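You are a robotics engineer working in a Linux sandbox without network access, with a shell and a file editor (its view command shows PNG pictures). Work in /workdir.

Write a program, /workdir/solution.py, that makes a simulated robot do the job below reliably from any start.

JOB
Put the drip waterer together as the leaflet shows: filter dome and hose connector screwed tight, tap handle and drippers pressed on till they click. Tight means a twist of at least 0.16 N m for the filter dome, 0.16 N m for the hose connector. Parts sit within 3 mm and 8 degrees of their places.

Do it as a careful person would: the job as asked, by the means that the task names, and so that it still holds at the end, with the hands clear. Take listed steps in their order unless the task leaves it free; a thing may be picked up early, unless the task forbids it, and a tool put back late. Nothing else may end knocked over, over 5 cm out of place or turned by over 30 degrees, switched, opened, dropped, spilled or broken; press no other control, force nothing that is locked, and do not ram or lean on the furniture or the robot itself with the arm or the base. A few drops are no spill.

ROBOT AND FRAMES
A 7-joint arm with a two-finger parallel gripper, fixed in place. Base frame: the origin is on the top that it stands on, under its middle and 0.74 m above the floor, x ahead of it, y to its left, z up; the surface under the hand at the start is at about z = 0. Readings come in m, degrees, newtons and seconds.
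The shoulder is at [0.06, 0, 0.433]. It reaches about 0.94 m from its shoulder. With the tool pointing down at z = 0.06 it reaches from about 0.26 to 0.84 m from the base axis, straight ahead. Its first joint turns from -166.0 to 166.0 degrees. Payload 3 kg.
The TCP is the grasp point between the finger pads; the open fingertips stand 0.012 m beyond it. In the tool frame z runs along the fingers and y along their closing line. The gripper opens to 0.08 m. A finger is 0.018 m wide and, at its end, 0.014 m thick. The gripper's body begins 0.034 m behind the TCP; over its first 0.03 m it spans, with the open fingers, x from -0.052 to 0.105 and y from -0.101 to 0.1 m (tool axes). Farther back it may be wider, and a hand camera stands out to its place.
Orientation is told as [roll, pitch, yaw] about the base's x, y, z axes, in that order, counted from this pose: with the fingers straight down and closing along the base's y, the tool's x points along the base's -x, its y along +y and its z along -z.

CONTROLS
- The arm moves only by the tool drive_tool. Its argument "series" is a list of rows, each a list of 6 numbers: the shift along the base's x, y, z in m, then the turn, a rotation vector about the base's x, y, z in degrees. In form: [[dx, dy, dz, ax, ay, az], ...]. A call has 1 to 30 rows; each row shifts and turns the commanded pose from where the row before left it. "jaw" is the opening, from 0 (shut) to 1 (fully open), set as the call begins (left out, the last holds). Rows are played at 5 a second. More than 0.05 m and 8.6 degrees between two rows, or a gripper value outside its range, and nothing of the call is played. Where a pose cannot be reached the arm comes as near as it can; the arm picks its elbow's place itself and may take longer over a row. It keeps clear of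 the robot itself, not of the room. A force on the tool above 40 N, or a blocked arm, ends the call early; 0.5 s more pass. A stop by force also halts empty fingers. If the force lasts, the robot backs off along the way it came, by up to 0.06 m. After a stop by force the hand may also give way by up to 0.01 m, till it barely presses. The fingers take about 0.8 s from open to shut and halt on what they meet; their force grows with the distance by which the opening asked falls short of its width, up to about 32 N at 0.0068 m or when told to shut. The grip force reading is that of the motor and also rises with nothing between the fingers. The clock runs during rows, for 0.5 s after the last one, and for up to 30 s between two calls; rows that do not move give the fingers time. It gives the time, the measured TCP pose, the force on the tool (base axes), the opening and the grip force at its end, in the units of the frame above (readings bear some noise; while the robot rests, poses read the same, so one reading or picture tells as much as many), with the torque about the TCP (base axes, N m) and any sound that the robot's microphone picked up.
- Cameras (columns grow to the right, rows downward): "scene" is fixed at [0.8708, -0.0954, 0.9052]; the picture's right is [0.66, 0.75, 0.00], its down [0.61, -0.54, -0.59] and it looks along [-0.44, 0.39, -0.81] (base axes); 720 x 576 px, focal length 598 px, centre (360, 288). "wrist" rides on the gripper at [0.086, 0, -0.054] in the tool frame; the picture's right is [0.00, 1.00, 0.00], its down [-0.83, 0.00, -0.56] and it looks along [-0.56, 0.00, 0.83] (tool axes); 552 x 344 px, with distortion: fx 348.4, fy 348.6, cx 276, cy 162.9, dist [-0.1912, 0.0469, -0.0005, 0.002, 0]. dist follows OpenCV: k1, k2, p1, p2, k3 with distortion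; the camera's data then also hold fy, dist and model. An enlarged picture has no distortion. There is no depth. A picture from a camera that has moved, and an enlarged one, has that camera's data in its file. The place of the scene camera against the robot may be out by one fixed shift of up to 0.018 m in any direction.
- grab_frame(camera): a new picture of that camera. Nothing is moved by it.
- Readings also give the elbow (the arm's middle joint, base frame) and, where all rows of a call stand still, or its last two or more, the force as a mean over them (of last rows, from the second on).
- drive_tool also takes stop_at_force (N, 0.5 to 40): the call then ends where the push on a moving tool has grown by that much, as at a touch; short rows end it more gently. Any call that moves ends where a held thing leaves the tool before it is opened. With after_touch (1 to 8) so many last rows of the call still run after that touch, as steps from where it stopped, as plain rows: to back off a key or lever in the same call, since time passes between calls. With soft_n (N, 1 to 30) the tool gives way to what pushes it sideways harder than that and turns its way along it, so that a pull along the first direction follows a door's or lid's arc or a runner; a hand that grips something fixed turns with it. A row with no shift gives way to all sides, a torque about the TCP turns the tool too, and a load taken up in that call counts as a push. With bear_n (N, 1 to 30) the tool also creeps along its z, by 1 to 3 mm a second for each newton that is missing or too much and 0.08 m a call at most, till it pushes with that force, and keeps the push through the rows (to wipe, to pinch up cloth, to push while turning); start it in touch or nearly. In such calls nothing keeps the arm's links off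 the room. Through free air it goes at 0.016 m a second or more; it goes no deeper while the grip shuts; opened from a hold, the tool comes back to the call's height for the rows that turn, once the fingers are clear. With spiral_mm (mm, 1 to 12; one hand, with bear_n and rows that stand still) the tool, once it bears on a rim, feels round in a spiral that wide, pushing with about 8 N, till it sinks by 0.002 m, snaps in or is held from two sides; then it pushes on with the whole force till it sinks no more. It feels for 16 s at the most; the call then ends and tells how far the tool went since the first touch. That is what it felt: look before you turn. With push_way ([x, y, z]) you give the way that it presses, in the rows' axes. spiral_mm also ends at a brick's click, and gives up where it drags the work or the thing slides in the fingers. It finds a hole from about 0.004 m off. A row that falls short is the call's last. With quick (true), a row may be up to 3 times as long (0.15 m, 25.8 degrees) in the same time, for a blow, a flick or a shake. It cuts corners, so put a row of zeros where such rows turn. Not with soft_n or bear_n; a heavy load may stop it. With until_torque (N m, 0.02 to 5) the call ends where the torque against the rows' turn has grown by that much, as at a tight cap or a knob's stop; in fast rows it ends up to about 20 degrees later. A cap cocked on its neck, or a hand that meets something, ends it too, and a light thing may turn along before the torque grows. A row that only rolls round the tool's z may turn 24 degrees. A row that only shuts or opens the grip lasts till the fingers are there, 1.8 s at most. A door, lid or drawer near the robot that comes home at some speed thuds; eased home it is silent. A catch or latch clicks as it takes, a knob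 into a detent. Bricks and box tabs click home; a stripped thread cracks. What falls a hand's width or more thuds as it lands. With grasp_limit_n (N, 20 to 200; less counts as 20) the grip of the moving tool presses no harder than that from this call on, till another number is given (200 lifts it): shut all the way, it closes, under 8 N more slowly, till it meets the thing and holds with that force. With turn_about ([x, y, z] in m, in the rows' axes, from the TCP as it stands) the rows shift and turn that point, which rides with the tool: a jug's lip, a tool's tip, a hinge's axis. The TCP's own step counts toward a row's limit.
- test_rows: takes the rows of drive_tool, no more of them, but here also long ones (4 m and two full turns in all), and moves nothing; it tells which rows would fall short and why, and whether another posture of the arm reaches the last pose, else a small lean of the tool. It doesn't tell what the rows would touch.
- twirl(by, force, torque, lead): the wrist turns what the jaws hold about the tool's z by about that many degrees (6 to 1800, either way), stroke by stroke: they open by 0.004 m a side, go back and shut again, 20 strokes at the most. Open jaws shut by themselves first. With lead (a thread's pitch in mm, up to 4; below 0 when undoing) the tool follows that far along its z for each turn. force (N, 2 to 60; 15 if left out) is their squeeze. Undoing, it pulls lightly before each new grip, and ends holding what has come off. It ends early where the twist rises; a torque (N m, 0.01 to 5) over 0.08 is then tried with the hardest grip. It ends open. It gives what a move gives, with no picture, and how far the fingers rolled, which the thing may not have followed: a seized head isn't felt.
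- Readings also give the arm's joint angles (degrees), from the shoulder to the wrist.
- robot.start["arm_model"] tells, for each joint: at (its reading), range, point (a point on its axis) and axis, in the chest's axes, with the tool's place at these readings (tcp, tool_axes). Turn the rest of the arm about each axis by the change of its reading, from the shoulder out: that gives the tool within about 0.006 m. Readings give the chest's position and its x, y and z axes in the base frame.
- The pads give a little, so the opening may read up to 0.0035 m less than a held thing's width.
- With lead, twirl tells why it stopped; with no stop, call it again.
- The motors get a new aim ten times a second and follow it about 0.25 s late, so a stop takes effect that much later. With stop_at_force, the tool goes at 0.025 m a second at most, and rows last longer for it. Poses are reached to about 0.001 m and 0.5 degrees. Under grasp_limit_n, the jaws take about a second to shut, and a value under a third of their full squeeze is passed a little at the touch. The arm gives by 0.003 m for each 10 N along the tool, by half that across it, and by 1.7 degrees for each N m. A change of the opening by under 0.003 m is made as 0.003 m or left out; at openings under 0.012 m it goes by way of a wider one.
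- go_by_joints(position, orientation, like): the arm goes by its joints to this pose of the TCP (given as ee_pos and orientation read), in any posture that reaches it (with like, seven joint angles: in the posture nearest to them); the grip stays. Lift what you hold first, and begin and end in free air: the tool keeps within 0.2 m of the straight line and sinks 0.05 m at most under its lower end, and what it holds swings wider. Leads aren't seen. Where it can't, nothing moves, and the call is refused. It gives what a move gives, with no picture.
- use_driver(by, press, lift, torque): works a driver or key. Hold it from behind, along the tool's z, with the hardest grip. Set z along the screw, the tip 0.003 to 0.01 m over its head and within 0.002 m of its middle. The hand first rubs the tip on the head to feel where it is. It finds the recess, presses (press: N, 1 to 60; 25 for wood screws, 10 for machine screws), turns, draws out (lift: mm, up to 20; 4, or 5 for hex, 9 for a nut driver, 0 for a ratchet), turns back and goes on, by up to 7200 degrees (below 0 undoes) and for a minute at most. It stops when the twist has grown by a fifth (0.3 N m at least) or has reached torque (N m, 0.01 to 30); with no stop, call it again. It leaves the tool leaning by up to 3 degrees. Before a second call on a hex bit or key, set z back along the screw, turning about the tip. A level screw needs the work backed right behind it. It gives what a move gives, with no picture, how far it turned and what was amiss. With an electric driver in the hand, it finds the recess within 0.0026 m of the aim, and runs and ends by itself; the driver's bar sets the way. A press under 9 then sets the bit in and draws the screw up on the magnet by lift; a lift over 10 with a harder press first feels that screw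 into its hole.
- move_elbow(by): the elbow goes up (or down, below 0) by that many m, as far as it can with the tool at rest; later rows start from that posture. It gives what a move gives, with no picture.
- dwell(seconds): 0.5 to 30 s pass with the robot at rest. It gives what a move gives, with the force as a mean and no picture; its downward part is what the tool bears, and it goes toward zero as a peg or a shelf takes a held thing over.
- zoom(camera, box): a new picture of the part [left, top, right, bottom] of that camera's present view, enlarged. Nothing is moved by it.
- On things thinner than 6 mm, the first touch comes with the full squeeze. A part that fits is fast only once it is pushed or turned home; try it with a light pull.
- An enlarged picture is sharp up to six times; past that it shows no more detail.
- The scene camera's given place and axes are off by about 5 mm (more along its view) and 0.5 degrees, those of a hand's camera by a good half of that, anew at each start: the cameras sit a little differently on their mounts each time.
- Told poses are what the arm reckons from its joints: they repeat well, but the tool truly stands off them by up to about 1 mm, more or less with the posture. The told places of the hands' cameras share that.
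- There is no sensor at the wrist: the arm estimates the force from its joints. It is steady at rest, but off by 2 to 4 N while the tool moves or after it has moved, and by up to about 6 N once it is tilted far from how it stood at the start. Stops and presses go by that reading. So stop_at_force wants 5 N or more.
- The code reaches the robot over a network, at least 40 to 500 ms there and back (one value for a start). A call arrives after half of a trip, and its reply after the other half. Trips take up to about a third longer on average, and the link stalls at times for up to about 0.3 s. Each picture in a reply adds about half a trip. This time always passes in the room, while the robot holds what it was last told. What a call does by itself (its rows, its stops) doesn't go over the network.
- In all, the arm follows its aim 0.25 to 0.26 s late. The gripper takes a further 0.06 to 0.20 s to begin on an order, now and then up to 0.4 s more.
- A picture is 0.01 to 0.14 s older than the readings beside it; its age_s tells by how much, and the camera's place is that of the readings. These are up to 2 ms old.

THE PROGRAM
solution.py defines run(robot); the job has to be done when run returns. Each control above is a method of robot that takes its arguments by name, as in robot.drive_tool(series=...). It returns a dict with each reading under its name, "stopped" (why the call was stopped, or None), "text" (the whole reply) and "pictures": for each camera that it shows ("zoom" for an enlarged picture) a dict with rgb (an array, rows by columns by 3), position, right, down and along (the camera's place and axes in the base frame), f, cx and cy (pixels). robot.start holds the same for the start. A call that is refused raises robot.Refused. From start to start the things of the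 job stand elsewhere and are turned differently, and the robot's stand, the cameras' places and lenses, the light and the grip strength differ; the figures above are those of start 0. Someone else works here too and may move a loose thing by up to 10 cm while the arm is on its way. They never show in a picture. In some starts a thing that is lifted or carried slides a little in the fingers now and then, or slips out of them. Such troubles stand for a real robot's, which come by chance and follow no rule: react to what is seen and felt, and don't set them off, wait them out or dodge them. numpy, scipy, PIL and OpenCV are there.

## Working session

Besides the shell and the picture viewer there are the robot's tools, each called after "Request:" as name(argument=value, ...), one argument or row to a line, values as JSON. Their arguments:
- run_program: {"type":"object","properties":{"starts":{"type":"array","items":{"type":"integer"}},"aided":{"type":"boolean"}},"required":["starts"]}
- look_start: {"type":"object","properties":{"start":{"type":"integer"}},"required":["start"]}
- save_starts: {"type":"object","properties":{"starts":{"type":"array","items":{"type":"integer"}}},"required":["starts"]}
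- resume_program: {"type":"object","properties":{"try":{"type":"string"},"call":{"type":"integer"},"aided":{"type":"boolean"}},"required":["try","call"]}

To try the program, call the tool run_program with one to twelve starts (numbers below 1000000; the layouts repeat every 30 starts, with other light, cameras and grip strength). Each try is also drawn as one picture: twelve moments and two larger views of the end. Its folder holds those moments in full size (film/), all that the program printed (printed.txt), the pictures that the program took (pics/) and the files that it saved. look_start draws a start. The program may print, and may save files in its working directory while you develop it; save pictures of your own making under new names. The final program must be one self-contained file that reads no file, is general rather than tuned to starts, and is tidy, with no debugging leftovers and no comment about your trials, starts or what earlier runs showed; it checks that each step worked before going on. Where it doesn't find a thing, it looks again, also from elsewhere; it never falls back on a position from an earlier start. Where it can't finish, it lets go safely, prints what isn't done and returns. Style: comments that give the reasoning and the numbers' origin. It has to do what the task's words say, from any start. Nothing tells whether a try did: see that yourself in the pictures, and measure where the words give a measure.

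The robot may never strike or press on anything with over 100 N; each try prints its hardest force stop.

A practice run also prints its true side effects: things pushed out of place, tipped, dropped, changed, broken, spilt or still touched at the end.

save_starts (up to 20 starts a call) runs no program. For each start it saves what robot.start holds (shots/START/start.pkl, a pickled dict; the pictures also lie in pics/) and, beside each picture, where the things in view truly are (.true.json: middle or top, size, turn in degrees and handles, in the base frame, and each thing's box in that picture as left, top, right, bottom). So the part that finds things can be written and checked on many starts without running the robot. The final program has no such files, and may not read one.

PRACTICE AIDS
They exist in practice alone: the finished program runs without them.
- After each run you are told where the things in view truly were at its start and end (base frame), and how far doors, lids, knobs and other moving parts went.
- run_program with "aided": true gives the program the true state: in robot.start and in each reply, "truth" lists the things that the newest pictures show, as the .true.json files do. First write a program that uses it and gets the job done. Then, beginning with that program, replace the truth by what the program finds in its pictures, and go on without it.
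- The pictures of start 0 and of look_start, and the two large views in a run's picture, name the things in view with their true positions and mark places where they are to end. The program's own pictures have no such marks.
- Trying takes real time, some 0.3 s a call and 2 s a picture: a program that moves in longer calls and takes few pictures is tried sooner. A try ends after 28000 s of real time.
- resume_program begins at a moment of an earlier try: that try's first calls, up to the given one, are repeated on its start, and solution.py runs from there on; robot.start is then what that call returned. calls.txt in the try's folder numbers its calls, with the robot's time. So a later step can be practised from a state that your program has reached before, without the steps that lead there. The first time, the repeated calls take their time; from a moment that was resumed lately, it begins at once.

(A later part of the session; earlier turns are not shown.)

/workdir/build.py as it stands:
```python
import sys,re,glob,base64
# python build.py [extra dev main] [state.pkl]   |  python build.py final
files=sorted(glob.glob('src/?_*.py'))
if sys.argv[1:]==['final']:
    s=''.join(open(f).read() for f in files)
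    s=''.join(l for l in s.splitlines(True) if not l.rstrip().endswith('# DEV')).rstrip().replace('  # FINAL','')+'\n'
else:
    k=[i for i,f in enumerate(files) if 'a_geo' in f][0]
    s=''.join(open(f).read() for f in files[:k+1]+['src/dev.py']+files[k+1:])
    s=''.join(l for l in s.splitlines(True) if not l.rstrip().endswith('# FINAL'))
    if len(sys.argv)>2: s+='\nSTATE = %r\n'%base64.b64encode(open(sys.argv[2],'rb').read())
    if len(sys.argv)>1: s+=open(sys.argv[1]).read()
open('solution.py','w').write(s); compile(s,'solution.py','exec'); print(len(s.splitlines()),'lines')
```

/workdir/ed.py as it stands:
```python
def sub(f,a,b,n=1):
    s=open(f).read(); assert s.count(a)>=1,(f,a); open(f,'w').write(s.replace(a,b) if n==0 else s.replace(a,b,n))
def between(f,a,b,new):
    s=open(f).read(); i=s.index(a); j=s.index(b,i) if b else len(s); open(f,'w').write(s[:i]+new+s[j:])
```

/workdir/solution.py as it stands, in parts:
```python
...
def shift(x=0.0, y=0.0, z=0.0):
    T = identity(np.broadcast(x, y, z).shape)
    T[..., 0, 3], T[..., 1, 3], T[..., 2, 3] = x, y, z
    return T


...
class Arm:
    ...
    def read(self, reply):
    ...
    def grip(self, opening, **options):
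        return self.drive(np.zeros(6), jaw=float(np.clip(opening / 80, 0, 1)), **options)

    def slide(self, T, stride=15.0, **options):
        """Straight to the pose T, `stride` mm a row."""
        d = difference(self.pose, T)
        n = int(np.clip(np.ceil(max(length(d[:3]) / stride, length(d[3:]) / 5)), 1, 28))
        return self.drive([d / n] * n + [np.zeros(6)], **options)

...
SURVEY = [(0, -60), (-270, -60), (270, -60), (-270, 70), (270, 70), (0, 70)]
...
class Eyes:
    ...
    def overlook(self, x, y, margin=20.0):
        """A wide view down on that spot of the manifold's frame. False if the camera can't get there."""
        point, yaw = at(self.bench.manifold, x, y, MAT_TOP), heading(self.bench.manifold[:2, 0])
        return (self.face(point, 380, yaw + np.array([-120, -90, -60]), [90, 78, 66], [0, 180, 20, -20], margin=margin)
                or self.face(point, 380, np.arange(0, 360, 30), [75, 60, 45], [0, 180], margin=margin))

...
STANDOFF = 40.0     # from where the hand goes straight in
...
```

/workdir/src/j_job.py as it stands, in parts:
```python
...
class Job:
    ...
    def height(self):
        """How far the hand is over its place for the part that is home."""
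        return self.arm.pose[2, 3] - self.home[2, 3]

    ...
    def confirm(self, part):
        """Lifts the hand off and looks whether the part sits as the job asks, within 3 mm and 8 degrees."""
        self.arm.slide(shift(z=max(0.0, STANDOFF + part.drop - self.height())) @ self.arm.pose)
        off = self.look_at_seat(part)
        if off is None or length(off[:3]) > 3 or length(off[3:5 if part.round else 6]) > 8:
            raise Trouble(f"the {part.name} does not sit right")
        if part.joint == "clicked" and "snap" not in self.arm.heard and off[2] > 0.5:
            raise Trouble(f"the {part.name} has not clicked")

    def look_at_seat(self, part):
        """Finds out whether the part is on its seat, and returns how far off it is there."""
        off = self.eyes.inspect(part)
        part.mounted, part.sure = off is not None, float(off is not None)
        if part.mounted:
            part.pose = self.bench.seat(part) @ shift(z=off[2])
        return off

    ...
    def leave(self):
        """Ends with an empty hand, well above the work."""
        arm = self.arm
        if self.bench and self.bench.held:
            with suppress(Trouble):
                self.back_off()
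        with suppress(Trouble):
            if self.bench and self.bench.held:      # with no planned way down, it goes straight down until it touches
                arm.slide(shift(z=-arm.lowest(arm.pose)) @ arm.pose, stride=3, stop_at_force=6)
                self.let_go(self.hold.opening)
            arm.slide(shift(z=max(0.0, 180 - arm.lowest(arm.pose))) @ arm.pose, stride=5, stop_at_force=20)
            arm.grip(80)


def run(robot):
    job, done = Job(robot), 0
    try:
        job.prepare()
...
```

Request:
run_program(
  starts=[135,153,157,166,167,190],
)

```text
start 135: the program ran to its end; ended at 1323 s after 875 calls; force stops 0; side effects: none; picture: runs/035_start135/film.png
truly, at the start (base frame, m): sealing ring middle [0.37, 0.51, 0.021], turned -90.0 degrees; filter cartridge middle [0.335, 0.652, 0.032], turned 104.0 degrees; filter dome middle [0.302, 0.509, 0.038], turned -8.0 degrees; hose connector middle [0.21, 0.146, 0.021], turned -42.0 degrees; tap handle middle [0.158, 0.458, 0.016], turned -134.0 degrees; red dripper middle [0.242, -0.088, 0.018], turned -139.0 degrees; black dripper middle [0.371, -0.126, 0.018], turned -24.0 degrees; green dripper middle [0.319, -0.066, 0.018], turned -179.0 degrees; white dripper middle [0.436, -0.021, 0.018], turned -173.0 degrees; drip manifold middle [0.31, 0.26, 0.039], turned -90.0 degrees; watering board middle [0.315, 0.26, 0.009], turned -90.0 degrees; waterer leaflet middle [0.586, 0.26, 0.134], turned -90.0 degrees
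truly, at the end (base frame, m): sealing ring middle [0.309, 0.28, 0.056], turned -121.0 degrees; filter dome middle [0.31, 0.28, 0.088], turned 44.0 degrees; hose connector middle [0.31, 0.405, 0.072], turned 83.0 degrees; tap handle middle [0.31, 0.348, 0.07], turned -90.0 degrees; red dripper middle [0.309, 0.214, 0.067], turned -65.0 degrees; black dripper middle [0.309, 0.179, 0.067], turned 29.0 degrees; green dripper middle [0.309, 0.144, 0.067], turned 17.0 degrees; white dripper middle [0.309, 0.109, 0.067], turned -144.0 degrees; drip manifold middle [0.309, 0.26, 0.039], turned -90.0 degrees; watering board middle [0.315, 0.26, 0.009], turned -90.0 degrees; waterer leaflet middle [0.586, 0.26, 0.134], turned -90.0 degrees
truly, parts that move: right window sash turns from 0 (shut) to 80 (open) degrees: 0 at the start, 0 to 0 on the way, 0 at the end
The drip waterer is put together.

start 153: the program ran to its end; ended at 1276 s after 996 calls; force stops 0; side effects: none; picture: runs/035_start153/film.png
truly, at the start (base frame, m): sealing ring middle [0.37, 0.11, 0.021], turned -90.0 degrees; filter cartridge middle [0.449, 0.024, 0.032], turned 19.0 degrees; filter dome middle [0.285, 0.217, 0.038], turned -170.0 degrees; hose connector middle [0.188, 0.084, 0.021], turned 163.0 degrees; tap handle middle [0.199, -0.295, 0.016], turned -114.0 degrees; red dripper middle [0.448, -0.381, 0.018], turned -35.0 degrees; black dripper middle [0.408, -0.498, 0.018], turned 103.0 degrees; green dripper middle [0.277, -0.535, 0.018], turned 144.0 degrees; white dripper middle [0.396, -0.379, 0.018], turned 58.0 degrees; waterer leaflet middle [0.586, -0.14, 0.134], turned -90.0 degrees
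truly, at the end (base frame, m): sealing ring middle [0.31, -0.121, 0.056], turned -164.0 degrees; filter dome middle [0.311, -0.121, 0.088], turned -87.0 degrees; hose connector middle [0.31, 0.004, 0.072], turned 48.0 degrees; tap handle middle [0.31, -0.053, 0.07], turned -90.0 degrees; red dripper middle [0.311, -0.187, 0.067], turned 0.0 degrees; black dripper middle [0.311, -0.222, 0.067], turned -39.0 degrees; green dripper middle [0.311, -0.257, 0.067], turned -122.0 degrees; white dripper middle [0.311, -0.292, 0.067], turned 139.0 degrees; drip manifold middle [0.311, -0.141, 0.039], turned -90.0 degrees; watering board middle [0.316, -0.14, 0.009], turned -90.0 degrees; waterer leaflet middle [0.586, -0.14, 0.134], turned -90.0 degrees
the sealing ring does not sit right; trying again
the arm was stopped on its way: the held thing left the tool; the commanded pose is now the measured one; trying again
the arm was stopped on its way: the held thing left the tool; the commanded pose is now the measured one; trying again
The drip waterer is put together.

start 157: the program ran to its end; ended at 1109 s after 861 calls; force stops 0; side effects: none; picture: runs/035_start157/film.png
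truly, at the start (base frame, m): sealing ring middle [0.622, 0.099, 0.021], turned -135.0 degrees; filter cartridge middle [0.682, 0.059, 0.032], turned -121.0 degrees; filter dome middle [0.671, 0.17, 0.038], turned 5.0 degrees; hose connector middle [0.325, 0.143, 0.013], turned -132.0 degrees; tap handle middle [0.456, 0.248, 0.015], turned -44.0 degrees; red dripper middle [0.254, -0.327, 0.018], turned 44.0 degrees; black dripper middle [0.101, -0.267, 0.018], turned 35.0 degrees; green dripper middle [0.376, -0.273, 0.018], turned 176.0 degrees; white dripper middle [0.173, -0.29, 0.018], turned 65.0 degrees; drip manifold middle [0.403, -0.035, 0.039], turned -135.0 degrees
truly, at the end (base frame, m): sealing ring middle [0.417, -0.021, 0.056], turned 151.0 degrees; filter dome middle [0.417, -0.021, 0.088], turned 26.0 degrees; hose connector middle [0.505, 0.067, 0.072], turned -119.0 degrees; tap handle middle [0.465, 0.027, 0.07], turned 45.0 degrees; red dripper middle [0.37, -0.068, 0.067], turned -109.0 degrees; black dripper middle [0.345, -0.093, 0.067], turned -34.0 degrees; green dripper middle [0.321, -0.117, 0.067], turned -133.0 degrees; white dripper middle [0.296, -0.142, 0.067], turned -30.0 degrees; drip manifold middle [0.403, -0.035, 0.039], turned -135.0 degrees; watering board middle [0.407, -0.039, 0.009], turned -135.0 degrees; waterer leaflet middle [0.598, -0.23, 0.134], turned -135.0 degrees
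The drip waterer is put together.

start 166: the program ran to its end; ended at 1324 s after 936 calls; force stops 0; side effects: none; picture: runs/035_start166/film.png
truly, at the start (base frame, m): sealing ring middle [0.37, -0.09, 0.021], turned -90.0 degrees; filter cartridge middle [0.297, -0.075, 0.032], turned -19.0 degrees; filter dome middle [0.313, 0.073, 0.035], turned -115.0 degrees; hose connector middle [0.175, -0.431, 0.021], turned 11.0 degrees; tap handle middle [0.195, -0.546, 0.016], turned -44.0 degrees; red dripper middle [0.248, -0.645, 0.018], turned 175.0 degrees; black dripper middle [0.295, -0.71, 0.018], turned 117.0 degrees; green dripper middle [0.359, -0.608, 0.018], turned 170.0 degrees; white dripper middle [0.385, -0.691, 0.018], turned 157.0 degrees; drip manifold middle [0.31, -0.34, 0.039], turned -90.0 degrees; watering board middle [0.315, -0.34, 0.009], turned -90.0 degrees; waterer leaflet middle [0.586, -0.34, 0.134], turned -90.0 degrees
truly, at the end (base frame, m): sealing ring middle [0.311, -0.319, 0.056], turned -166.0 degrees; filter dome middle [0.311, -0.32, 0.088], turned -49.0 degrees; hose connector middle [0.311, -0.195, 0.072], turned -165.0 degrees; tap handle middle [0.311, -0.252, 0.07], turned 90.0 degrees; red dripper middle [0.311, -0.386, 0.067], turned -106.0 degrees; black dripper middle [0.311, -0.421, 0.067], turned -127.0 degrees; green dripper middle [0.311, -0.456, 0.067], turned -35.0 degrees; white dripper middle [0.311, -0.491, 0.067], turned -37.0 degrees; drip manifold middle [0.311, -0.34, 0.039], turned -90.0 degrees; watering board middle [0.316, -0.34, 0.009], turned -90.0 degrees; waterer leaflet middle [0.586, -0.34, 0.134], turned -90.0 degrees
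the sealing ring does not sit right; trying again
things have moved round the tap handle; trying again
The drip waterer is put together.

start 167: the program ran to its end; ended at 1211 s after 945 calls; force stops 1, the hardest at 40 N; side effects: none; picture: runs/035_start167/film.png
truly, at the start (base frame, m): sealing ring middle [0.552, 0.028, 0.021], turned -135.0 degrees; filter cartridge middle [0.525, -0.12, 0.032], turned 73.0 degrees; filter dome middle [0.617, 0.201, 0.034], turned -93.0 degrees; hose connector middle [0.196, 0.045, 0.013], turned -60.0 degrees; tap handle middle [0.365, 0.139, 0.016], turned -136.0 degrees; red dripper middle [0.111, -0.28, 0.018], turned -43.0 degrees; black dripper middle [0.07, -0.323, 0.018], turned -7.0 degrees; green dripper middle [0.309, -0.355, 0.018], turned 42.0 degrees; white dripper middle [0.055, -0.363, 0.018], turned 16.0 degrees; waterer leaflet middle [0.527, -0.301, 0.134], turned -135.0 degrees; drip manifold middle [0.332, -0.106, 0.039], turned -135.0 degrees; watering board middle [0.336, -0.11, 0.009], turned -135.0 degrees
truly, at the end (base frame, m): sealing ring middle [0.345, -0.092, 0.056], turned 120.0 degrees; filter dome middle [0.346, -0.091, 0.088], turned 151.0 degrees; hose connector middle [0.434, -0.003, 0.072], turned 48.0 degrees; tap handle middle [0.394, -0.043, 0.07], turned 45.0 degrees; red dripper middle [0.299, -0.138, 0.067], turned -75.0 degrees; black dripper middle [0.274, -0.163, 0.067], turned 103.0 degrees; green dripper middle [0.25, -0.188, 0.067], turned -22.0 degrees; white dripper middle [0.225, -0.212, 0.067], turned 55.0 degrees; drip manifold middle [0.332, -0.106, 0.039], turned -135.0 degrees; watering board middle [0.336, -0.11, 0.009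], turned -135.0 degrees; waterer leaflet middle [0.527, -0.301, 0.134], turned -135.0 degrees
the sealing ring does not sit right; trying again
things have moved round the green dripper; trying again
The drip waterer is put together.

start 190: the program ran to its end; ended at 1484 s after 871 calls; force stops 0; side effects: none; picture: runs/035_start190/film.png
truly, at the start (base frame, m): sealing ring middle [0.255, 0.269, 0.021], turned -45.0 degrees; filter cartridge middle [0.18, 0.243, 0.032], turned -130.0 degrees; filter dome middle [0.15, 0.325, 0.038], turned 142.0 degrees; hose connector middle [0.19, -0.052, 0.013], turned 47.0 degrees; tap handle middle [0.31, -0.132, 0.008], turned 120.0 degrees; red dripper middle [0.675, -0.221, 0.018], turned 141.0 degrees; black dripper middle [0.629, -0.144, 0.018], turned -93.0 degrees; green dripper middle [0.647, -0.254, 0.018], turned -42.0 degrees; white dripper middle [0.678, -0.162, 0.018], turned 163.0 degrees; waterer leaflet middle [0.584, 0.244, 0.134], turned -45.0 degrees; drip manifold middle [0.389, 0.049, 0.039], turned -45.0 degrees; watering board middle [0.392, 0.053, 0.009], turned -45.0 degrees
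truly, at the end (base frame, m): sealing ring middle [0.373, 0.063, 0.056], turned -120.0 degrees; filter dome middle [0.374, 0.064, 0.088], turned -46.0 degrees; hose connector middle [0.285, 0.152, 0.072], turned -65.0 degrees; red dripper middle [0.421, 0.017, 0.067], turned -31.0 degrees; black dripper middle [0.445, -0.007, 0.067], turned -75.0 degrees; green dripper middle [0.47, -0.032, 0.067], turned 6.0 degrees; white dripper middle [0.495, -0.057, 0.067], turned 35.0 degrees; drip manifold middle [0.388, 0.05, 0.039], turned -45.0 degrees; watering board middle [0.392, 0.053, 0.009], turned -45.0 degrees; waterer leaflet middle [0.584, 0.244, 0.134], turned -45.0 degrees
the sealing ring does not sit right; trying again
things have moved round the filter cartridge; trying again
The drip waterer is put together.
```

```bash
cd /workdir; grep -n -i "above\|40 N\|force on\|blocked" runs/035_start167/log.txt | cut -c1-260 | head -5; grep -n "seated? tap\|seated? sealing" runs/035_start*/log.txt | cut -c6-140; ls runs/035_start190/film
```

```text
85:   . 107.7 drive [0.0, 0.0, -17.2, 0.0, 0.0, -0.0] {'stop_at_force': 5} [346.7, -92.2, 84.2] [0.0, 0.0, -59.8] F [0.0, 0.7, 0.1] T [-0.03, 0.0, 0.04] w 41.8 0.1 stopped in row 7: the force on the tool changed by as much as was asked; the commanded pose now 
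89:   . 112.7 drive [0.0, 0.0, 51.9, 0.0, 0.0, 0.0]  [346.5, -92.1, 71.6] [0.0, 0.0, -59.8] F [-0.4, 0.8, -0.5] T [-0.15, 0.18, 0.04] w 41.8 0.0 stopped in row 1: the force on the tool passed its limit at 40 N (the readings are from after the stop); the c 
132:   . 153.9 drive [-0.2, 0.0, -19.8, 0.2, -0.1, -0.0] {'stop_at_force': 5} [346.1, -91.6, 103.5] [0.3, 0.3, -44.9] F [0.0, 0.9, 1.6] T [-0.09, 0.23, 0.12] w 23.5 32.6 stopped in row 14: the force on the tool changed by as much as was asked; the commanded po
194:   . 224.7 drive [0.3, -0.8, -14.3, 0.0, 0.1, -0.0] {'stop_at_force': 5} [347.1, -92.1, 106.6] [0.1, -0.1, -29.9] F [3.0, 2.4, -4.1] T [-0.96, 0.76, 0.06] w 45.8 32.7 stopped in row 7: the force on the tool changed by as much as was asked; the commanded po
436:   . 538.4 drive [-0.3, 0.1, -16.3, -0.0, -0.0, -0.0] {'stop_at_force': 5} [435.2, -3.4, 70.7] [0.0, -0.1, 104.8] F [0.9, 1.6, -3.8] T [-0.37, 0.29, 0.23] w 30.8 32.8 stopped in row 13: the force on the tool changed by as much as was asked; the commanded p
035_start135/log.txt:74:seated? sealing ring [-0.21, -0.51, -0.66, 0.25, 0.14, 1.09] 1.0 114
035_start135/log.txt:572:seated? tap handle [-0.17, 0.18, -0.34, 0.09, 0.53, 0.24] 1.0 94
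035_start153/log.txt:77:seated? sealing ring [0.43, -0.36, 5.07, 1.27, -11.11, -1.38] 1.0 141
035_start153/log.txt:81:seated? sealing ring [0.43, -0.36, 5.07, 1.32, -11.1, -1.64] 1.0 141
035_start153/log.txt:91:seated? sealing ring [0.45, -0.52, -0.56, 0.09, 0.07, 0.81] 1.0 116
035_start153/log.txt:683:seated? tap handle [-0.16, -0.05, -0.51, -0.1, -0.22, 0.18] 1.0 90
035_start157/log.txt:70:seated? sealing ring [-0.46, -0.32, -0.67, 0.22, 0.11, 1.54] 1.0 117
035_start157/log.txt:549:seated? tap handle [-0.25, 0.25, 0.42, 0.04, -0.43, 0.04] 0.97 70
035_start166/log.txt:72:seated? sealing ring [-0.0, -0.11, 4.83, 6.46, 8.36, 0.95] 1.0 155
035_start166/log.txt:76:seated? sealing ring [-0.02, -0.12, 4.82, 6.5, 8.34, 1.09] 1.0 155
035_start166/log.txt:86:seated? sealing ring [-0.5, 0.18, -0.53, 0.12, 0.11, 0.51] 1.0 122
035_start166/log.txt:649:seated? tap handle [0.03, -0.14, -0.5, -0.01, 0.04, 0.01] 0.95 81
035_start167/log.txt:77:seated? sealing ring [-0.02, -0.16, 6.27, 0.93, -13.17, -3.26] 0.99 154
035_start167/log.txt:81:seated? sealing ring [-0.03, -0.17, 6.29, 0.85, -13.18, -2.88] 0.99 154
035_start167/log.txt:91:seated? sealing ring [0.77, -0.19, -0.6, 0.18, 0.36, -1.81] 0.98 64
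035_start167/log.txt:595:seated? tap handle [-0.52, 0.16, -0.76, -0.06, 0.29, 0.43] 0.99 92
035_start190/log.txt:75:seated? sealing ring [-0.04, -0.48, 5.72, -12.28, -1.13, 0.6] 1.0 124
035_start190/log.txt:79:seated? sealing ring [-0.05, -0.47, 5.73, -12.27, -1.12, 0.55] 1.0 124
035_start190/log.txt:89:seated? sealing ring [-0.03, -0.76, -0.73, 0.14, 0.17, -0.21] 1.0 121
035_start190/log.txt:655:seated? tap handle [0.06, -0.36, 0.24, 0.16, -0.19, 0.44] 0.99 84
00_0s.png
01_48s.png
02_87s.png
03_145s.png
04_237s.png
05_364s.png
06_514s.png
07_706s.png
08_873s.png
09_1076s.png
10_1259s.png
11_1484s.png
```

```bash
cd /workdir && sed -n 68,92p runs/035_start167/log.txt | cut -c1-230 | sed 's/, /,/g'
```

```text
in hand sealing ring 0.97 [0.61,-0.64,-0.29,0.01,-0.0,-0.0]
seat [-0.08,0.24,0.06] 0.96 100
STATE hover0 clock 92.5
   . 94.2 drive [0.8,0.2,-8.7,0.0,0.0,-0.0] {'stop_at_force': 10} [366.0,-80.3,89.3] [0.0,0.0,-59.8] F [1.5,-0.7,0.3] T [-0.02,0.25,0.03] w 7.9 22.6  
   . 96.2 drive [0.5,-0.5,-5.9,0.0,0.0,-0.0] {'stop_at_force': 5} [366.8,-80.4,83.3] [0.0,0.0,-59.8] F [1.6,0.1,0.5] T [-0.06,0.26,0.13] w 7.9 23.1  
touch 15.38
   . 97.2 drive [0.0,0.0,0.0,0.0,0.0,0.0] {'jaw': 0.2} [366.8,-80.4,83.3] [0.0,0.0,-59.8] F [1.6,0.2,0.5] T [-0.07,0.26,0.14] w 15.8 0.0  
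   . 98.6 drive [0.0,0.0,40.1,0.0,0.0,0.0]  [366.9,-81.2,123.5] [0.0,0.0,-59.9] F [1.5,1.1,-1.5] T [-0.29,0.25,-0.04] w 15.8 0.2  
   . 99.7 dwell  {'seconds': 0.5} [366.9,-81.2,123.6] [0.0,0.0,-59.8] F [1.5,1.1,-1.4] T [-0.29,0.25,-0.04] w 15.8 0.1  
seated? sealing ring [-0.02,-0.16,6.27,0.93,-13.17,-3.26] 0.99 154
TROUBLE the sealing ring does not sit right
   . 100.9 drive [0.0,0.0,0.0,0.0,0.0,0.0] {'stop_at_force': 25} [366.9,-81.2,123.6] [0.0,0.0,-59.8] F [1.5,1.1,-1.4] T [-0.29,0.25,-0.04] w 15.8 0.1  
   . 101.9 dwell  {'seconds': 0.5} [366.9,-81.2,123.6] [0.0,0.0,-59.8] F [1.4,1.0,-1.5] T [-0.28,0.25,-0.04] w 15.8 0.1  
seated? sealing ring [-0.03,-0.17,6.29,0.85,-13.18,-2.88] 0.99 154
   . 103.5 drive [0.0,0.0,-32.7,0.0,0.0,0.0]  [367.2,-80.8,91.0] [0.0,0.0,-59.8] F [1.9,1.7,-2.0] T [-0.38,0.31,-0.01] w 15.8 0.0  
   . 104.7 drive [-20.5,-11.0,-2.1,0.0,0.0,-0.0]  [346.6,-91.8,89.1] [0.0,0.0,-59.8] F [1.0,0.9,-0.3] T [-0.19,0.34,-0.06] w 15.8 0.1  
   . 105.7 drive [0.0,0.0,0.0,0.0,0.0,0.0] {'jaw': 0.525} [346.7,-91.8,89.1] [0.0,0.0,-59.8] F [1.0,0.9,-0.2] T [-0.19,0.33,-0.06] w 41.8 0.0  
   . 107.7 drive [0.0,0.0,-17.2,0.0,0.0,-0.0] {'stop_at_force': 5} [346.7,-92.2,84.2] [0.0,0.0,-59.8] F [0.0,0.7,0.1] T [-0.03,0.0,0.04] w 41.8 0.1 stopped in row 7: the force on the tool changed by as much as was ask
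   . 109.9 drive [0.0,0.0,0.0,0.0,0.0,0.0] {'bear_n': 15,'push_way': [0,0,-1]} [346.3,-92.1,71.4] [0.1,-0.1,-59.8] F [-2.2,0.2,16.4] T [-0.25,0.32,-0.01] w 41.8 0.1  
press 15 -0.55 [-2.2,0.2,16.4] 
   . 112.1 drive [0.0,0.0,0.0,0.0,0.0,0.0] {'bear_n': 2,'push_way': [0,0,-1]} [346.8,-92.1,71.5] [0.1,0.0,-59.9] F [2.1,1.3,1.5] T [-0.3,0.1,-0.03] w 41.8 0.1  
   . 112.7 drive [0.0,0.0,51.9,0.0,0.0,0.0]  [346.5,-92.1,71.6] [0.0,0.0,-59.8] F [-0.4,0.8,-0.5] T [-0.15,0.18,0.04] w 41.8 0.0 stopped in row 1: the force on the tool passed its limit at 40 N (the readings are from 
   . 113.8 dwell  {'seconds': 0.5} [346.7,-92.2,71.6] [0.0,0.0,-59.8] F [0.7,0.9,0.3] T [-0.27,0.14,-0.02] w 41.8 0.0  
seated? sealing ring [0.77,-0.19,-0.6,0.18,0.36,-1.81] 0.98 64
STATE done1 clock 113.8
```

View /workdir/runs/035_start190/film.png

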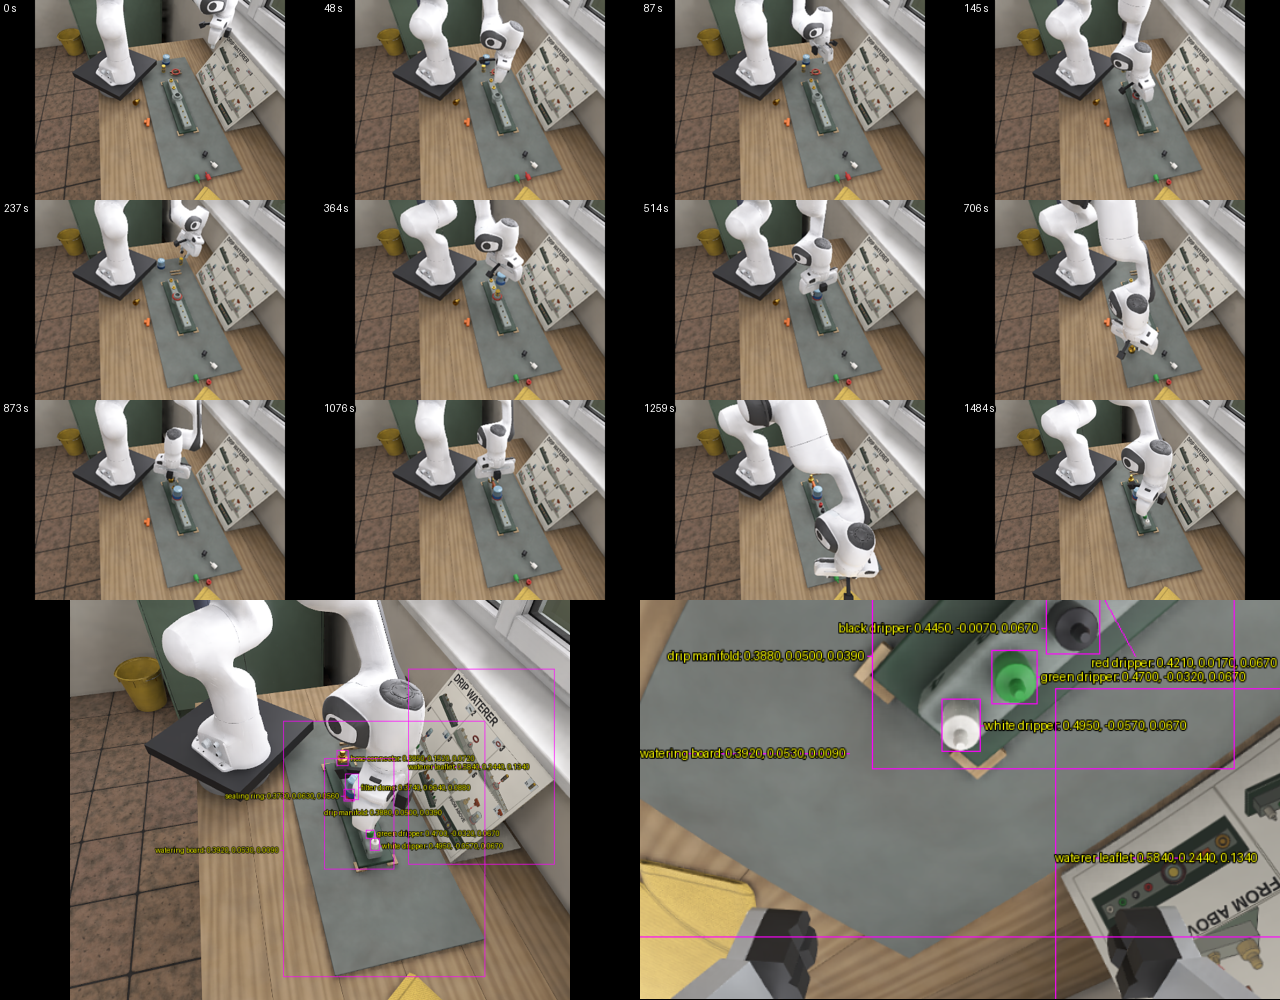

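```bash
cd /workdir && python - <<'EOF'
exec(open('ed.py').read())
sub('src/j_job.py','''        self.arm.slide(shift(z=max(0.0, STANDOFF + part.drop - self.height())) @ self.arm.pose)
        off = self.look_at_seat(part)
''','''        above = shift(z=max(0.0, STANDOFF + part.drop - self.height())) @ self.arm.pose
        if self.arm.slide(above, stride=5)["stopped"]:      # the fingers must not stay astride the part
            self.arm.slide(above, stride=2)
        off = self.look_at_seat(part)
''')
sub('src/j_job.py','''            arm.grip(80)


def run''','''            arm.grip(80)
            if self.bench:
                self.eyes.overlook(*SURVEY[0])


def run''')
EOF
python build.py final && cp solution.py final_v2.py && grep -n "log(\|show(\|keep(\|save_state\|trace(\|QUIET\|DEV\|FINAL" solution.py | grep -v "np.log" ; tail -42 solution.py
```

```text
2009 lines
514:# neutral grey of brightness v = 1; a = log(red / green) and b = log(blue / green). The limits lie
769:    tone: float = None      # its log(red / green), where another part has a like colour
                if not part.mounted:
                    self.fetch(part)
                if self.bench.held:
                    self.set_on(part)
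                elif self.home is None:
                    self.adopt(part)
                {"laid": self.lay, "screwed": self.screw}.get(part.joint, self.press)(part)
                self.confirm(part)
                return
            except Trouble as trouble:
                print(f"{trouble}; trying again")
                failures += 4 if isinstance(trouble, Lost) else 1       # a search takes long
        raise Trouble(f"the {part.name} could not be fitted")

    def leave(self):
        """Ends with an empty hand, well above the work."""
        arm = self.arm
        if self.bench and self.bench.held:
            with suppress(Trouble):
                self.back_off()
        with suppress(Trouble):
            if self.bench and self.bench.held:      # with no planned way down, it goes straight down until it touches
                arm.slide(shift(z=-arm.lowest(arm.pose)) @ arm.pose, stride=3, stop_at_force=6)
                self.let_go(self.hold.opening)
            arm.slide(shift(z=max(0.0, 180 - arm.lowest(arm.pose))) @ arm.pose, stride=5, stop_at_force=20)
            arm.grip(80)
            if self.bench:
                self.eyes.overlook(*SURVEY[0])


def run(robot):
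    job, done = Job(robot), 0
    try:
        job.prepare()
        for part in job.bench.parts:
            job.fit(part)
            done += 1
        print("The drip waterer is put together.")
    except Trouble as trouble:
        print(f"Stopped: {trouble}. Not fitted:", ", ".join(part.name for part in make_parts()[done:]))
    finally:
        job.leave()
```

Request:
run_program(
  starts=[18,19,20,21,22,23],
)

```text
start 18: the program ran to its end; ended at 1294 s after 1017 calls; force stops 0; side effects: none; picture: runs/036_start18/film.png
truly, at the start (base frame, m): sealing ring middle [0.37, 0.61, 0.021], turned -90.0 degrees; filter cartridge middle [0.269, 0.61, 0.032], turned 83.0 degrees; filter dome middle [0.365, 0.705, 0.038], turned 77.0 degrees; hose connector middle [0.144, 0.234, 0.016], turned -2.0 degrees; tap handle middle [0.22, 0.317, 0.016], turned 176.0 degrees; red dripper middle [0.253, 0.038, 0.018], turned 105.0 degrees; black dripper middle [0.363, 0.024, 0.018], turned 87.0 degrees; green dripper middle [0.44, 0.066, 0.018], turned -104.0 degrees; white dripper middle [0.452, 0.146, 0.018], turned -94.0 degrees; drip manifold middle [0.31, 0.36, 0.039], turned -90.0 degrees; watering board middle [0.315, 0.36, 0.009], turned -90.0 degrees
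truly, at the end (base frame, m): sealing ring middle [0.309, 0.381, 0.056], turned -15.0 degrees; filter dome middle [0.31, 0.38, 0.088], turned 115.0 degrees; hose connector middle [0.309, 0.505, 0.072], turned 7.0 degrees; tap handle middle [0.309, 0.448, 0.07], turned 90.0 degrees; red dripper middle [0.31, 0.314, 0.067], turned 172.0 degrees; black dripper middle [0.31, 0.279, 0.067], turned -12.0 degrees; green dripper middle [0.31, 0.244, 0.067], turned -31.0 degrees; white dripper middle [0.31, 0.209, 0.067], turned -48.0 degrees; drip manifold middle [0.31, 0.36, 0.039], turned -90.0 degrees; watering board middle [0.315, 0.361, 0.009], turned -90.0 degrees; waterer leaflet middle [0.585, 0.36, 0.134], turned -90.0 degrees
The drip waterer is put together.

start 19: the program ran to its end; ended at 1190 s after 885 calls; force stops 0; side effects: none; picture: runs/036_start19/film.png
truly, at the start (base frame, m): sealing ring middle [0.19, 0.37, 0.021], turned 0.0 degrees; filter cartridge middle [0.102, 0.414, 0.032], turned -31.0 degrees; filter dome middle [0.086, 0.334, 0.038], turned -96.0 degrees; hose connector middle [0.542, 0.199, 0.021], turned 42.0 degrees; tap handle middle [0.404, 0.177, 0.016], turned -54.0 degrees; red dripper middle [0.682, 0.391, 0.018], turned -166.0 degrees; black dripper middle [0.751, 0.411, 0.018], turned -144.0 degrees; green dripper middle [0.744, 0.255, 0.018], turned 96.0 degrees; white dripper middle [0.679, 0.261, 0.018], turned -172.0 degrees; drip manifold middle [0.44, 0.31, 0.039], turned 0.0 degrees; watering board middle [0.44, 0.315, 0.009], turned 0.0 degrees; waterer leaflet middle [0.44, 0.585, 0.134], turned 0.0 degrees
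truly, at the end (base frame, m): sealing ring middle [0.42, 0.312, 0.056], turned 75.0 degrees; filter dome middle [0.421, 0.311, 0.088], turned 76.0 degrees; hose connector middle [0.296, 0.311, 0.072], turned -26.0 degrees; tap handle middle [0.353, 0.311, 0.07], turned 0.0 degrees; red dripper middle [0.487, 0.311, 0.067], turned -46.0 degrees; black dripper middle [0.522, 0.311, 0.067], turned -171.0 degrees; green dripper middle [0.557, 0.311, 0.067], turned -142.0 degrees; white dripper middle [0.592, 0.311, 0.067], turned -27.0 degrees; drip manifold middle [0.441, 0.311, 0.039], turned 0.0 degrees; watering board middle [0.44, 0.315, 0.009], turned 0.0 degrees; waterer leaflet middle [0.44, 0.585, 0.134], turned 0.0 degrees
The drip waterer is put together.

start 20: the program ran to its end; ended at 1370 s after 900 calls; force stops 1, the hardest at 40 N; side effects: none; picture: runs/036_start20/film.png
truly, at the start (base frame, m): sealing ring middle [0.09, 0.37, 0.021], turned 0.0 degrees; filter cartridge middle [0.098, 0.439, 0.032], turned 102.0 degrees; filter dome middle [0.019, 0.342, 0.038], turned -76.0 degrees; hose connector middle [0.323, 0.062, 0.013], turned -68.0 degrees; tap handle middle [0.49, 0.199, 0.016], turned 2.0 degrees; red dripper middle [0.666, 0.401, 0.018], turned -73.0 degrees; black dripper middle [0.724, 0.276, 0.018], turned 113.0 degrees; green dripper middle [0.728, 0.361, 0.018], turned 159.0 degrees; white dripper middle [0.664, 0.297, 0.018], turned 134.0 degrees; drip manifold middle [0.34, 0.31, 0.039], turned 0.0 degrees; watering board middle [0.34, 0.315, 0.009], turned 0.0 degrees
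truly, at the end (base frame, m): sealing ring middle [0.32, 0.309, 0.056], turned 78.0 degrees; filter dome middle [0.32, 0.31, 0.088], turned 66.0 degrees; hose connector middle [0.195, 0.31, 0.072], turned -68.0 degrees; tap handle middle [0.252, 0.31, 0.07], turned -179.0 degrees; red dripper middle [0.386, 0.31, 0.067], turned 54.0 degrees; black dripper middle [0.421, 0.31, 0.067], turned -8.0 degrees; green dripper middle [0.456, 0.31, 0.067], turned -78.0 degrees; white dripper middle [0.491, 0.31, 0.067], turned 6.0 degrees; drip manifold middle [0.34, 0.31, 0.039], turned 0.0 degrees; watering board middle [0.34, 0.315, 0.009], turned 0.0 degrees; waterer leaflet middle [0.34, 0.585, 0.134], turned 0.0 degrees
the sealing ring does not sit right; trying again
the red dripper has slipped out; trying again
The drip waterer is put together.

start 21: the program ran to its end; ended at 1166 s after 869 calls; force stops 0; side effects: none; picture: runs/036_start21/film.png
truly, at the start (base frame, m): sealing ring middle [0.37, 0.61, 0.021], turned -90.0 degrees; filter cartridge middle [0.315, 0.63, 0.032], turned 162.0 degrees; filter dome middle [0.288, 0.775, 0.035], turned -180.0 degrees; hose connector middle [0.143, 0.606, 0.016], turned 11.0 degrees; tap handle middle [0.16, 0.481, 0.016], turned -118.0 degrees; red dripper middle [0.46, 0.167, 0.018], turned -151.0 degrees; black dripper middle [0.4, 0.103, 0.018], turned 169.0 degrees; green dripper middle [0.31, -0.025, 0.018], turned 156.0 degrees; white dripper middle [0.368, 0.05, 0.018], turned 157.0 degrees; drip manifold middle [0.31, 0.36, 0.039], turned -90.0 degrees; watering board middle [0.315, 0.36, 0.009], turned -90.0 degrees; waterer leaflet middle [0.585, 0.36, 0.134], turned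 -90.0 degrees
truly, at the end (base frame, m): sealing ring middle [0.31, 0.38, 0.056], turned -15.0 degrees; filter dome middle [0.309, 0.38, 0.088], turned -99.0 degrees; hose connector middle [0.309, 0.505, 0.072], turned -135.0 degrees; tap handle middle [0.309, 0.448, 0.07], turned 90.0 degrees; red dripper middle [0.309, 0.314, 0.067], turned -95.0 degrees; black dripper middle [0.309, 0.279, 0.067], turned -20.0 degrees; green dripper middle [0.309, 0.244, 0.067], turned -20.0 degrees; white dripper middle [0.309, 0.209, 0.067], turned 160.0 degrees; drip manifold middle [0.309, 0.36, 0.039], turned -90.0 degrees; watering board middle [0.315, 0.36, 0.009], turned -90.0 degrees; waterer leaflet middle [0.585, 0.36, 0.134], turned -90.0 degrees
The drip waterer is put together.

start 22: the program ran to its end; ended at 1420 s after 1111 calls; force stops 2, the hardest at 72 N; side effects: none; picture: runs/036_start22/film.png
truly, at the start (base frame, m): sealing ring middle [0.255, 0.269, 0.021], turned -45.0 degrees; filter cartridge middle [0.104, 0.323, 0.032], turned -165.0 degrees; filter dome middle [0.17, 0.284, 0.038], turned -49.0 degrees; hose connector middle [0.416, -0.163, 0.021], turned 157.0 degrees; tap handle middle [0.3, -0.107, 0.011], turned -27.0 degrees; red dripper middle [0.611, -0.223, 0.018], turned -101.0 degrees; black dripper middle [0.496, 0.158, 0.018], turned -148.0 degrees; green dripper middle [0.667, -0.099, 0.018], turned 132.0 degrees; white dripper middle [0.7, -0.162, 0.018], turned -144.0 degrees; drip manifold middle [0.389, 0.049, 0.039], turned -45.0 degrees; watering board middle [0.392, 0.053, 0.009], turned -45.0 degrees; waterer leaflet middle [0.584, 0.244, 0.134], turned -45.0 degrees
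truly, at the end (base frame, m): sealing ring middle [0.376, 0.064, 0.056], turned -105.0 degrees; filter dome middle [0.375, 0.064, 0.088], turned 105.0 degrees; hose connector middle [0.287, 0.153, 0.072], turned 44.0 degrees; tap handle middle [0.327, 0.112, 0.07], turned 135.0 degrees; red dripper middle [0.422, 0.018, 0.067], turned 46.0 degrees; black dripper middle [0.447, -0.007, 0.067], turned 26.0 degrees; green dripper middle [0.471, -0.032, 0.067], turned -45.0 degrees; white dripper middle [0.496, -0.057, 0.067], turned 32.0 degrees; drip manifold middle [0.389, 0.05, 0.039], turned -45.0 degrees; watering board middle [0.393, 0.053, 0.009], turned -45.0 degrees; waterer leaflet middle [0.584, 0.244, 0.134], turned -45.0 degrees
the black dripper is nowhere to be seen; trying again
The drip waterer is put together.

start 23: the program ran to its end; ended at 1607 s after 1103 calls; force stops 0; side effects: none; picture: runs/036_start23/film.png
truly, at the start (base frame, m): sealing ring middle [0.37, -0.09, 0.021], turned -90.0 degrees; filter cartridge middle [0.453, -0.162, 0.032], turned 91.0 degrees; filter dome middle [0.295, -0.065, 0.038], turned -2.0 degrees; hose connector middle [0.206, -0.14, 0.021], turned -133.0 degrees; tap handle middle [0.177, -0.565, 0.016], turned -38.0 degrees; red dripper middle [0.427, -0.617, 0.018], turned -26.0 degrees; black dripper middle [0.316, -0.738, 0.018], turned 179.0 degrees; green dripper middle [0.308, -0.679, 0.018], turned -148.0 degrees; white dripper middle [0.362, -0.603, 0.018], turned -68.0 degrees; drip manifold middle [0.31, -0.34, 0.039], turned -90.0 degrees; watering board middle [0.315, -0.34, 0.009], turned -90.0 degrees
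truly, at the end (base frame, m): sealing ring middle [0.311, -0.321, 0.056], turned 152.0 degrees; filter dome middle [0.31, -0.321, 0.088], turned 66.0 degrees; hose connector middle [0.31, -0.196, 0.072], turned -121.0 degrees; tap handle middle [0.31, -0.253, 0.07], turned 90.0 degrees; red dripper middle [0.31, -0.387, 0.067], turned -89.0 degrees; black dripper middle [0.31, -0.422, 0.067], turned 128.0 degrees; green dripper middle [0.31, -0.457, 0.067], turned -53.0 degrees; white dripper middle [0.31, -0.492, 0.067], turned -80.0 degrees; drip manifold middle [0.31, -0.341, 0.039], turned -90.0 degrees; watering board middle [0.315, -0.34, 0.009], turned -90.0 degrees; waterer leaflet middle [0.586, -0.34, 0.134], turned -90.0 degrees
the arm was stopped on its way: the held thing left the tool; the commanded pose is now the measured one; trying again
the arm was stopped on its way: the held thing left the tool; the commanded pose is now the measured one; trying again
the arm was stopped on its way: the held thing left the tool; the commanded pose is now the measured one; trying again
the white dripper has slipped out; trying again
The drip waterer is put together.
```

```bash
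cd /workdir; ls runs/036_start22 | head; head -c 600 runs/036_start22/calls.txt; echo; grep -n -i "limit\|blocked\|stopp" runs/036_start22/calls.txt | grep -v "as much as was asked\|grasp_limit" | cut -c1-260 | head -12
```

```text
calls.txt
film
film.png
pics
printed.txt
solution.py
1 2.9 s go_by_joints
2 3.7 s drive_tool
3 3.7 s zoom
4 5.4 s zoom
5 7.3 s go_by_joints
6 9.2 s go_by_joints
7 10.0 s drive_tool
8 10.1 s zoom
9 12.0 s go_by_joints
10 13.8 s go_by_joints
11 16.2 s go_by_joints
12 17.8 s drive_tool
13 17.9 s zoom
14 20.0 s go_by_joints
15 21.7 s go_by_joints
16 23.4 s go_by_joints
17 24.2 s drive_tool
18 24.3 s zoom
19 26.5 s go_by_joints
20 29.0 s go_by_joints
21 30.5 s drive_tool
22 30.6 s zoom
23 32.6 s go_by_joints
24 33.4 s drive_tool
25 33.5 s zoom
26 35.1 s go_by_joints
27 36.5 s go_by_joints
28 37.3 s drive_tool
29 37.4 s zoom
30 40.0 s go_by_joints
31 
```

```bash
cd /workdir && python build.py
```

```text
2097 lines
```

Request:
run_program(
  starts=[22,20],
)

```text
start 22: the program ran to its end; ended at 949 s after 437 calls; force stops 0; side effects: none; picture: runs/037_start22/film.png
truly, at the start (base frame, m): sealing ring middle [0.255, 0.269, 0.021], turned -45.0 degrees; filter cartridge middle [0.104, 0.323, 0.032], turned -165.0 degrees; filter dome middle [0.17, 0.284, 0.038], turned -49.0 degrees; hose connector middle [0.416, -0.163, 0.021], turned 157.0 degrees; tap handle middle [0.3, -0.107, 0.011], turned -27.0 degrees; red dripper middle [0.611, -0.223, 0.018], turned -101.0 degrees; black dripper middle [0.496, 0.158, 0.018], turned -148.0 degrees; green dripper middle [0.667, -0.099, 0.018], turned 132.0 degrees; white dripper middle [0.7, -0.162, 0.018], turned -144.0 degrees; drip manifold middle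 [0.389, 0.049, 0.039], turned -45.0 degrees; watering board middle [0.392, 0.053, 0.009], turned -45.0 degrees; waterer leaflet middle [0.584, 0.244, 0.134], turned -45.0 degrees
truly, at the end (base frame, m): sealing ring middle [0.375, 0.064, 0.057], turned -119.0 degrees; filter cartridge middle [0.477, 0.489, 0.012], turned -130.0 degrees; filter dome middle [0.17, 0.284, 0.038], turned -49.0 degrees; hose connector middle [0.416, -0.163, 0.021], turned 157.0 degrees; tap handle middle [0.3, -0.107, 0.011], turned -27.0 degrees; red dripper middle [0.611, -0.223, 0.018], turned -101.0 degrees; black dripper middle [0.496, 0.158, 0.018], turned -148.0 degrees; green dripper middle [0.667, -0.099, 0.018], turned 132.0 degrees; white dripper middle [0.7, -0.162, 0.018], turned -144.0 degrees; drip manifold middle [0.389, 0.049, 0.039], turned -45.0 degrees; watering board middle [0.392, 0.053, 0.009], turned -45.0 degrees; waterer leaflet middle [0.584, 0.244, 0.134], turned -45.0 degrees
the arm was stopped on its way: the held thing left the tool; the commanded pose is now the measured one; trying again
the arm was stopped on its way: the held thing left the tool; the commanded pose is now the measured one; trying again
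the filter cartridge can't be reached; trying again
the filter cartridge can't be reached; trying again
the filter cartridge can't be reached; trying again
the filter cartridge can't be reached; trying again
the filter cartridge can't be reached; trying again
the filter cartridge can't be reached; trying again
the filter cartridge can't be reached; trying again
the filter cartridge can't be reached; trying again
the filter cartridge can't be reached; trying again
the filter cartridge can't be reached; trying again
the filter cartridge can't be reached; trying again
the filter cartridge can't be reached; trying again
the filter cartridge can't be reached; trying again
the filter cartridge can't be reached; trying again
Stopped: the filter cartridge could not be fitted. Not fitted: filter cartridge, filter dome, hose connector, tap handle, red dripper, black dripper, green dripper, white dripper

start 20: the program ran to its end; ended at 1405 s after 932 calls; force stops 0; side effects: none; picture: runs/037_start20/film.png
truly, at the start (base frame, m): sealing ring middle [0.09, 0.37, 0.021], turned 0.0 degrees; filter cartridge middle [0.098, 0.439, 0.032], turned 102.0 degrees; filter dome middle [0.019, 0.342, 0.038], turned -76.0 degrees; hose connector middle [0.323, 0.062, 0.013], turned -68.0 degrees; tap handle middle [0.49, 0.199, 0.016], turned 2.0 degrees; red dripper middle [0.666, 0.401, 0.018], turned -73.0 degrees; black dripper middle [0.724, 0.276, 0.018], turned 113.0 degrees; green dripper middle [0.728, 0.361, 0.018], turned 159.0 degrees; white dripper middle [0.664, 0.297, 0.018], turned 134.0 degrees; drip manifold middle [0.34, 0.31, 0.039], turned 0.0 degrees; watering board middle [0.34, 0.315, 0.009], turned 0.0 degrees
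truly, at the end (base frame, m): sealing ring middle [0.321, 0.311, 0.056], turned 76.0 degrees; filter dome middle [0.32, 0.31, 0.088], turned 48.0 degrees; hose connector middle [0.195, 0.31, 0.072], turned 57.0 degrees; tap handle middle [0.252, 0.31, 0.07], turned -180.0 degrees; red dripper middle [0.386, 0.31, 0.067], turned -31.0 degrees; black dripper middle [0.421, 0.31, 0.067], turned -8.0 degrees; green dripper middle [0.456, 0.31, 0.067], turned -80.0 degrees; white dripper middle [0.491, 0.31, 0.067], turned -28.0 degrees; drip manifold middle [0.34, 0.31, 0.039], turned 0.0 degrees; watering board middle [0.34, 0.315, 0.009], turned 0.0 degrees; waterer leaflet middle [0.34, 0.585, 0.134], turned 0.0 degrees
the arm was stopped on its way: the held thing left the tool; the commanded pose is now the measured one; trying again
the arm was stopped on its way: the held thing left the tool; the commanded pose is now the measured one; trying again
The drip waterer is put together.
```

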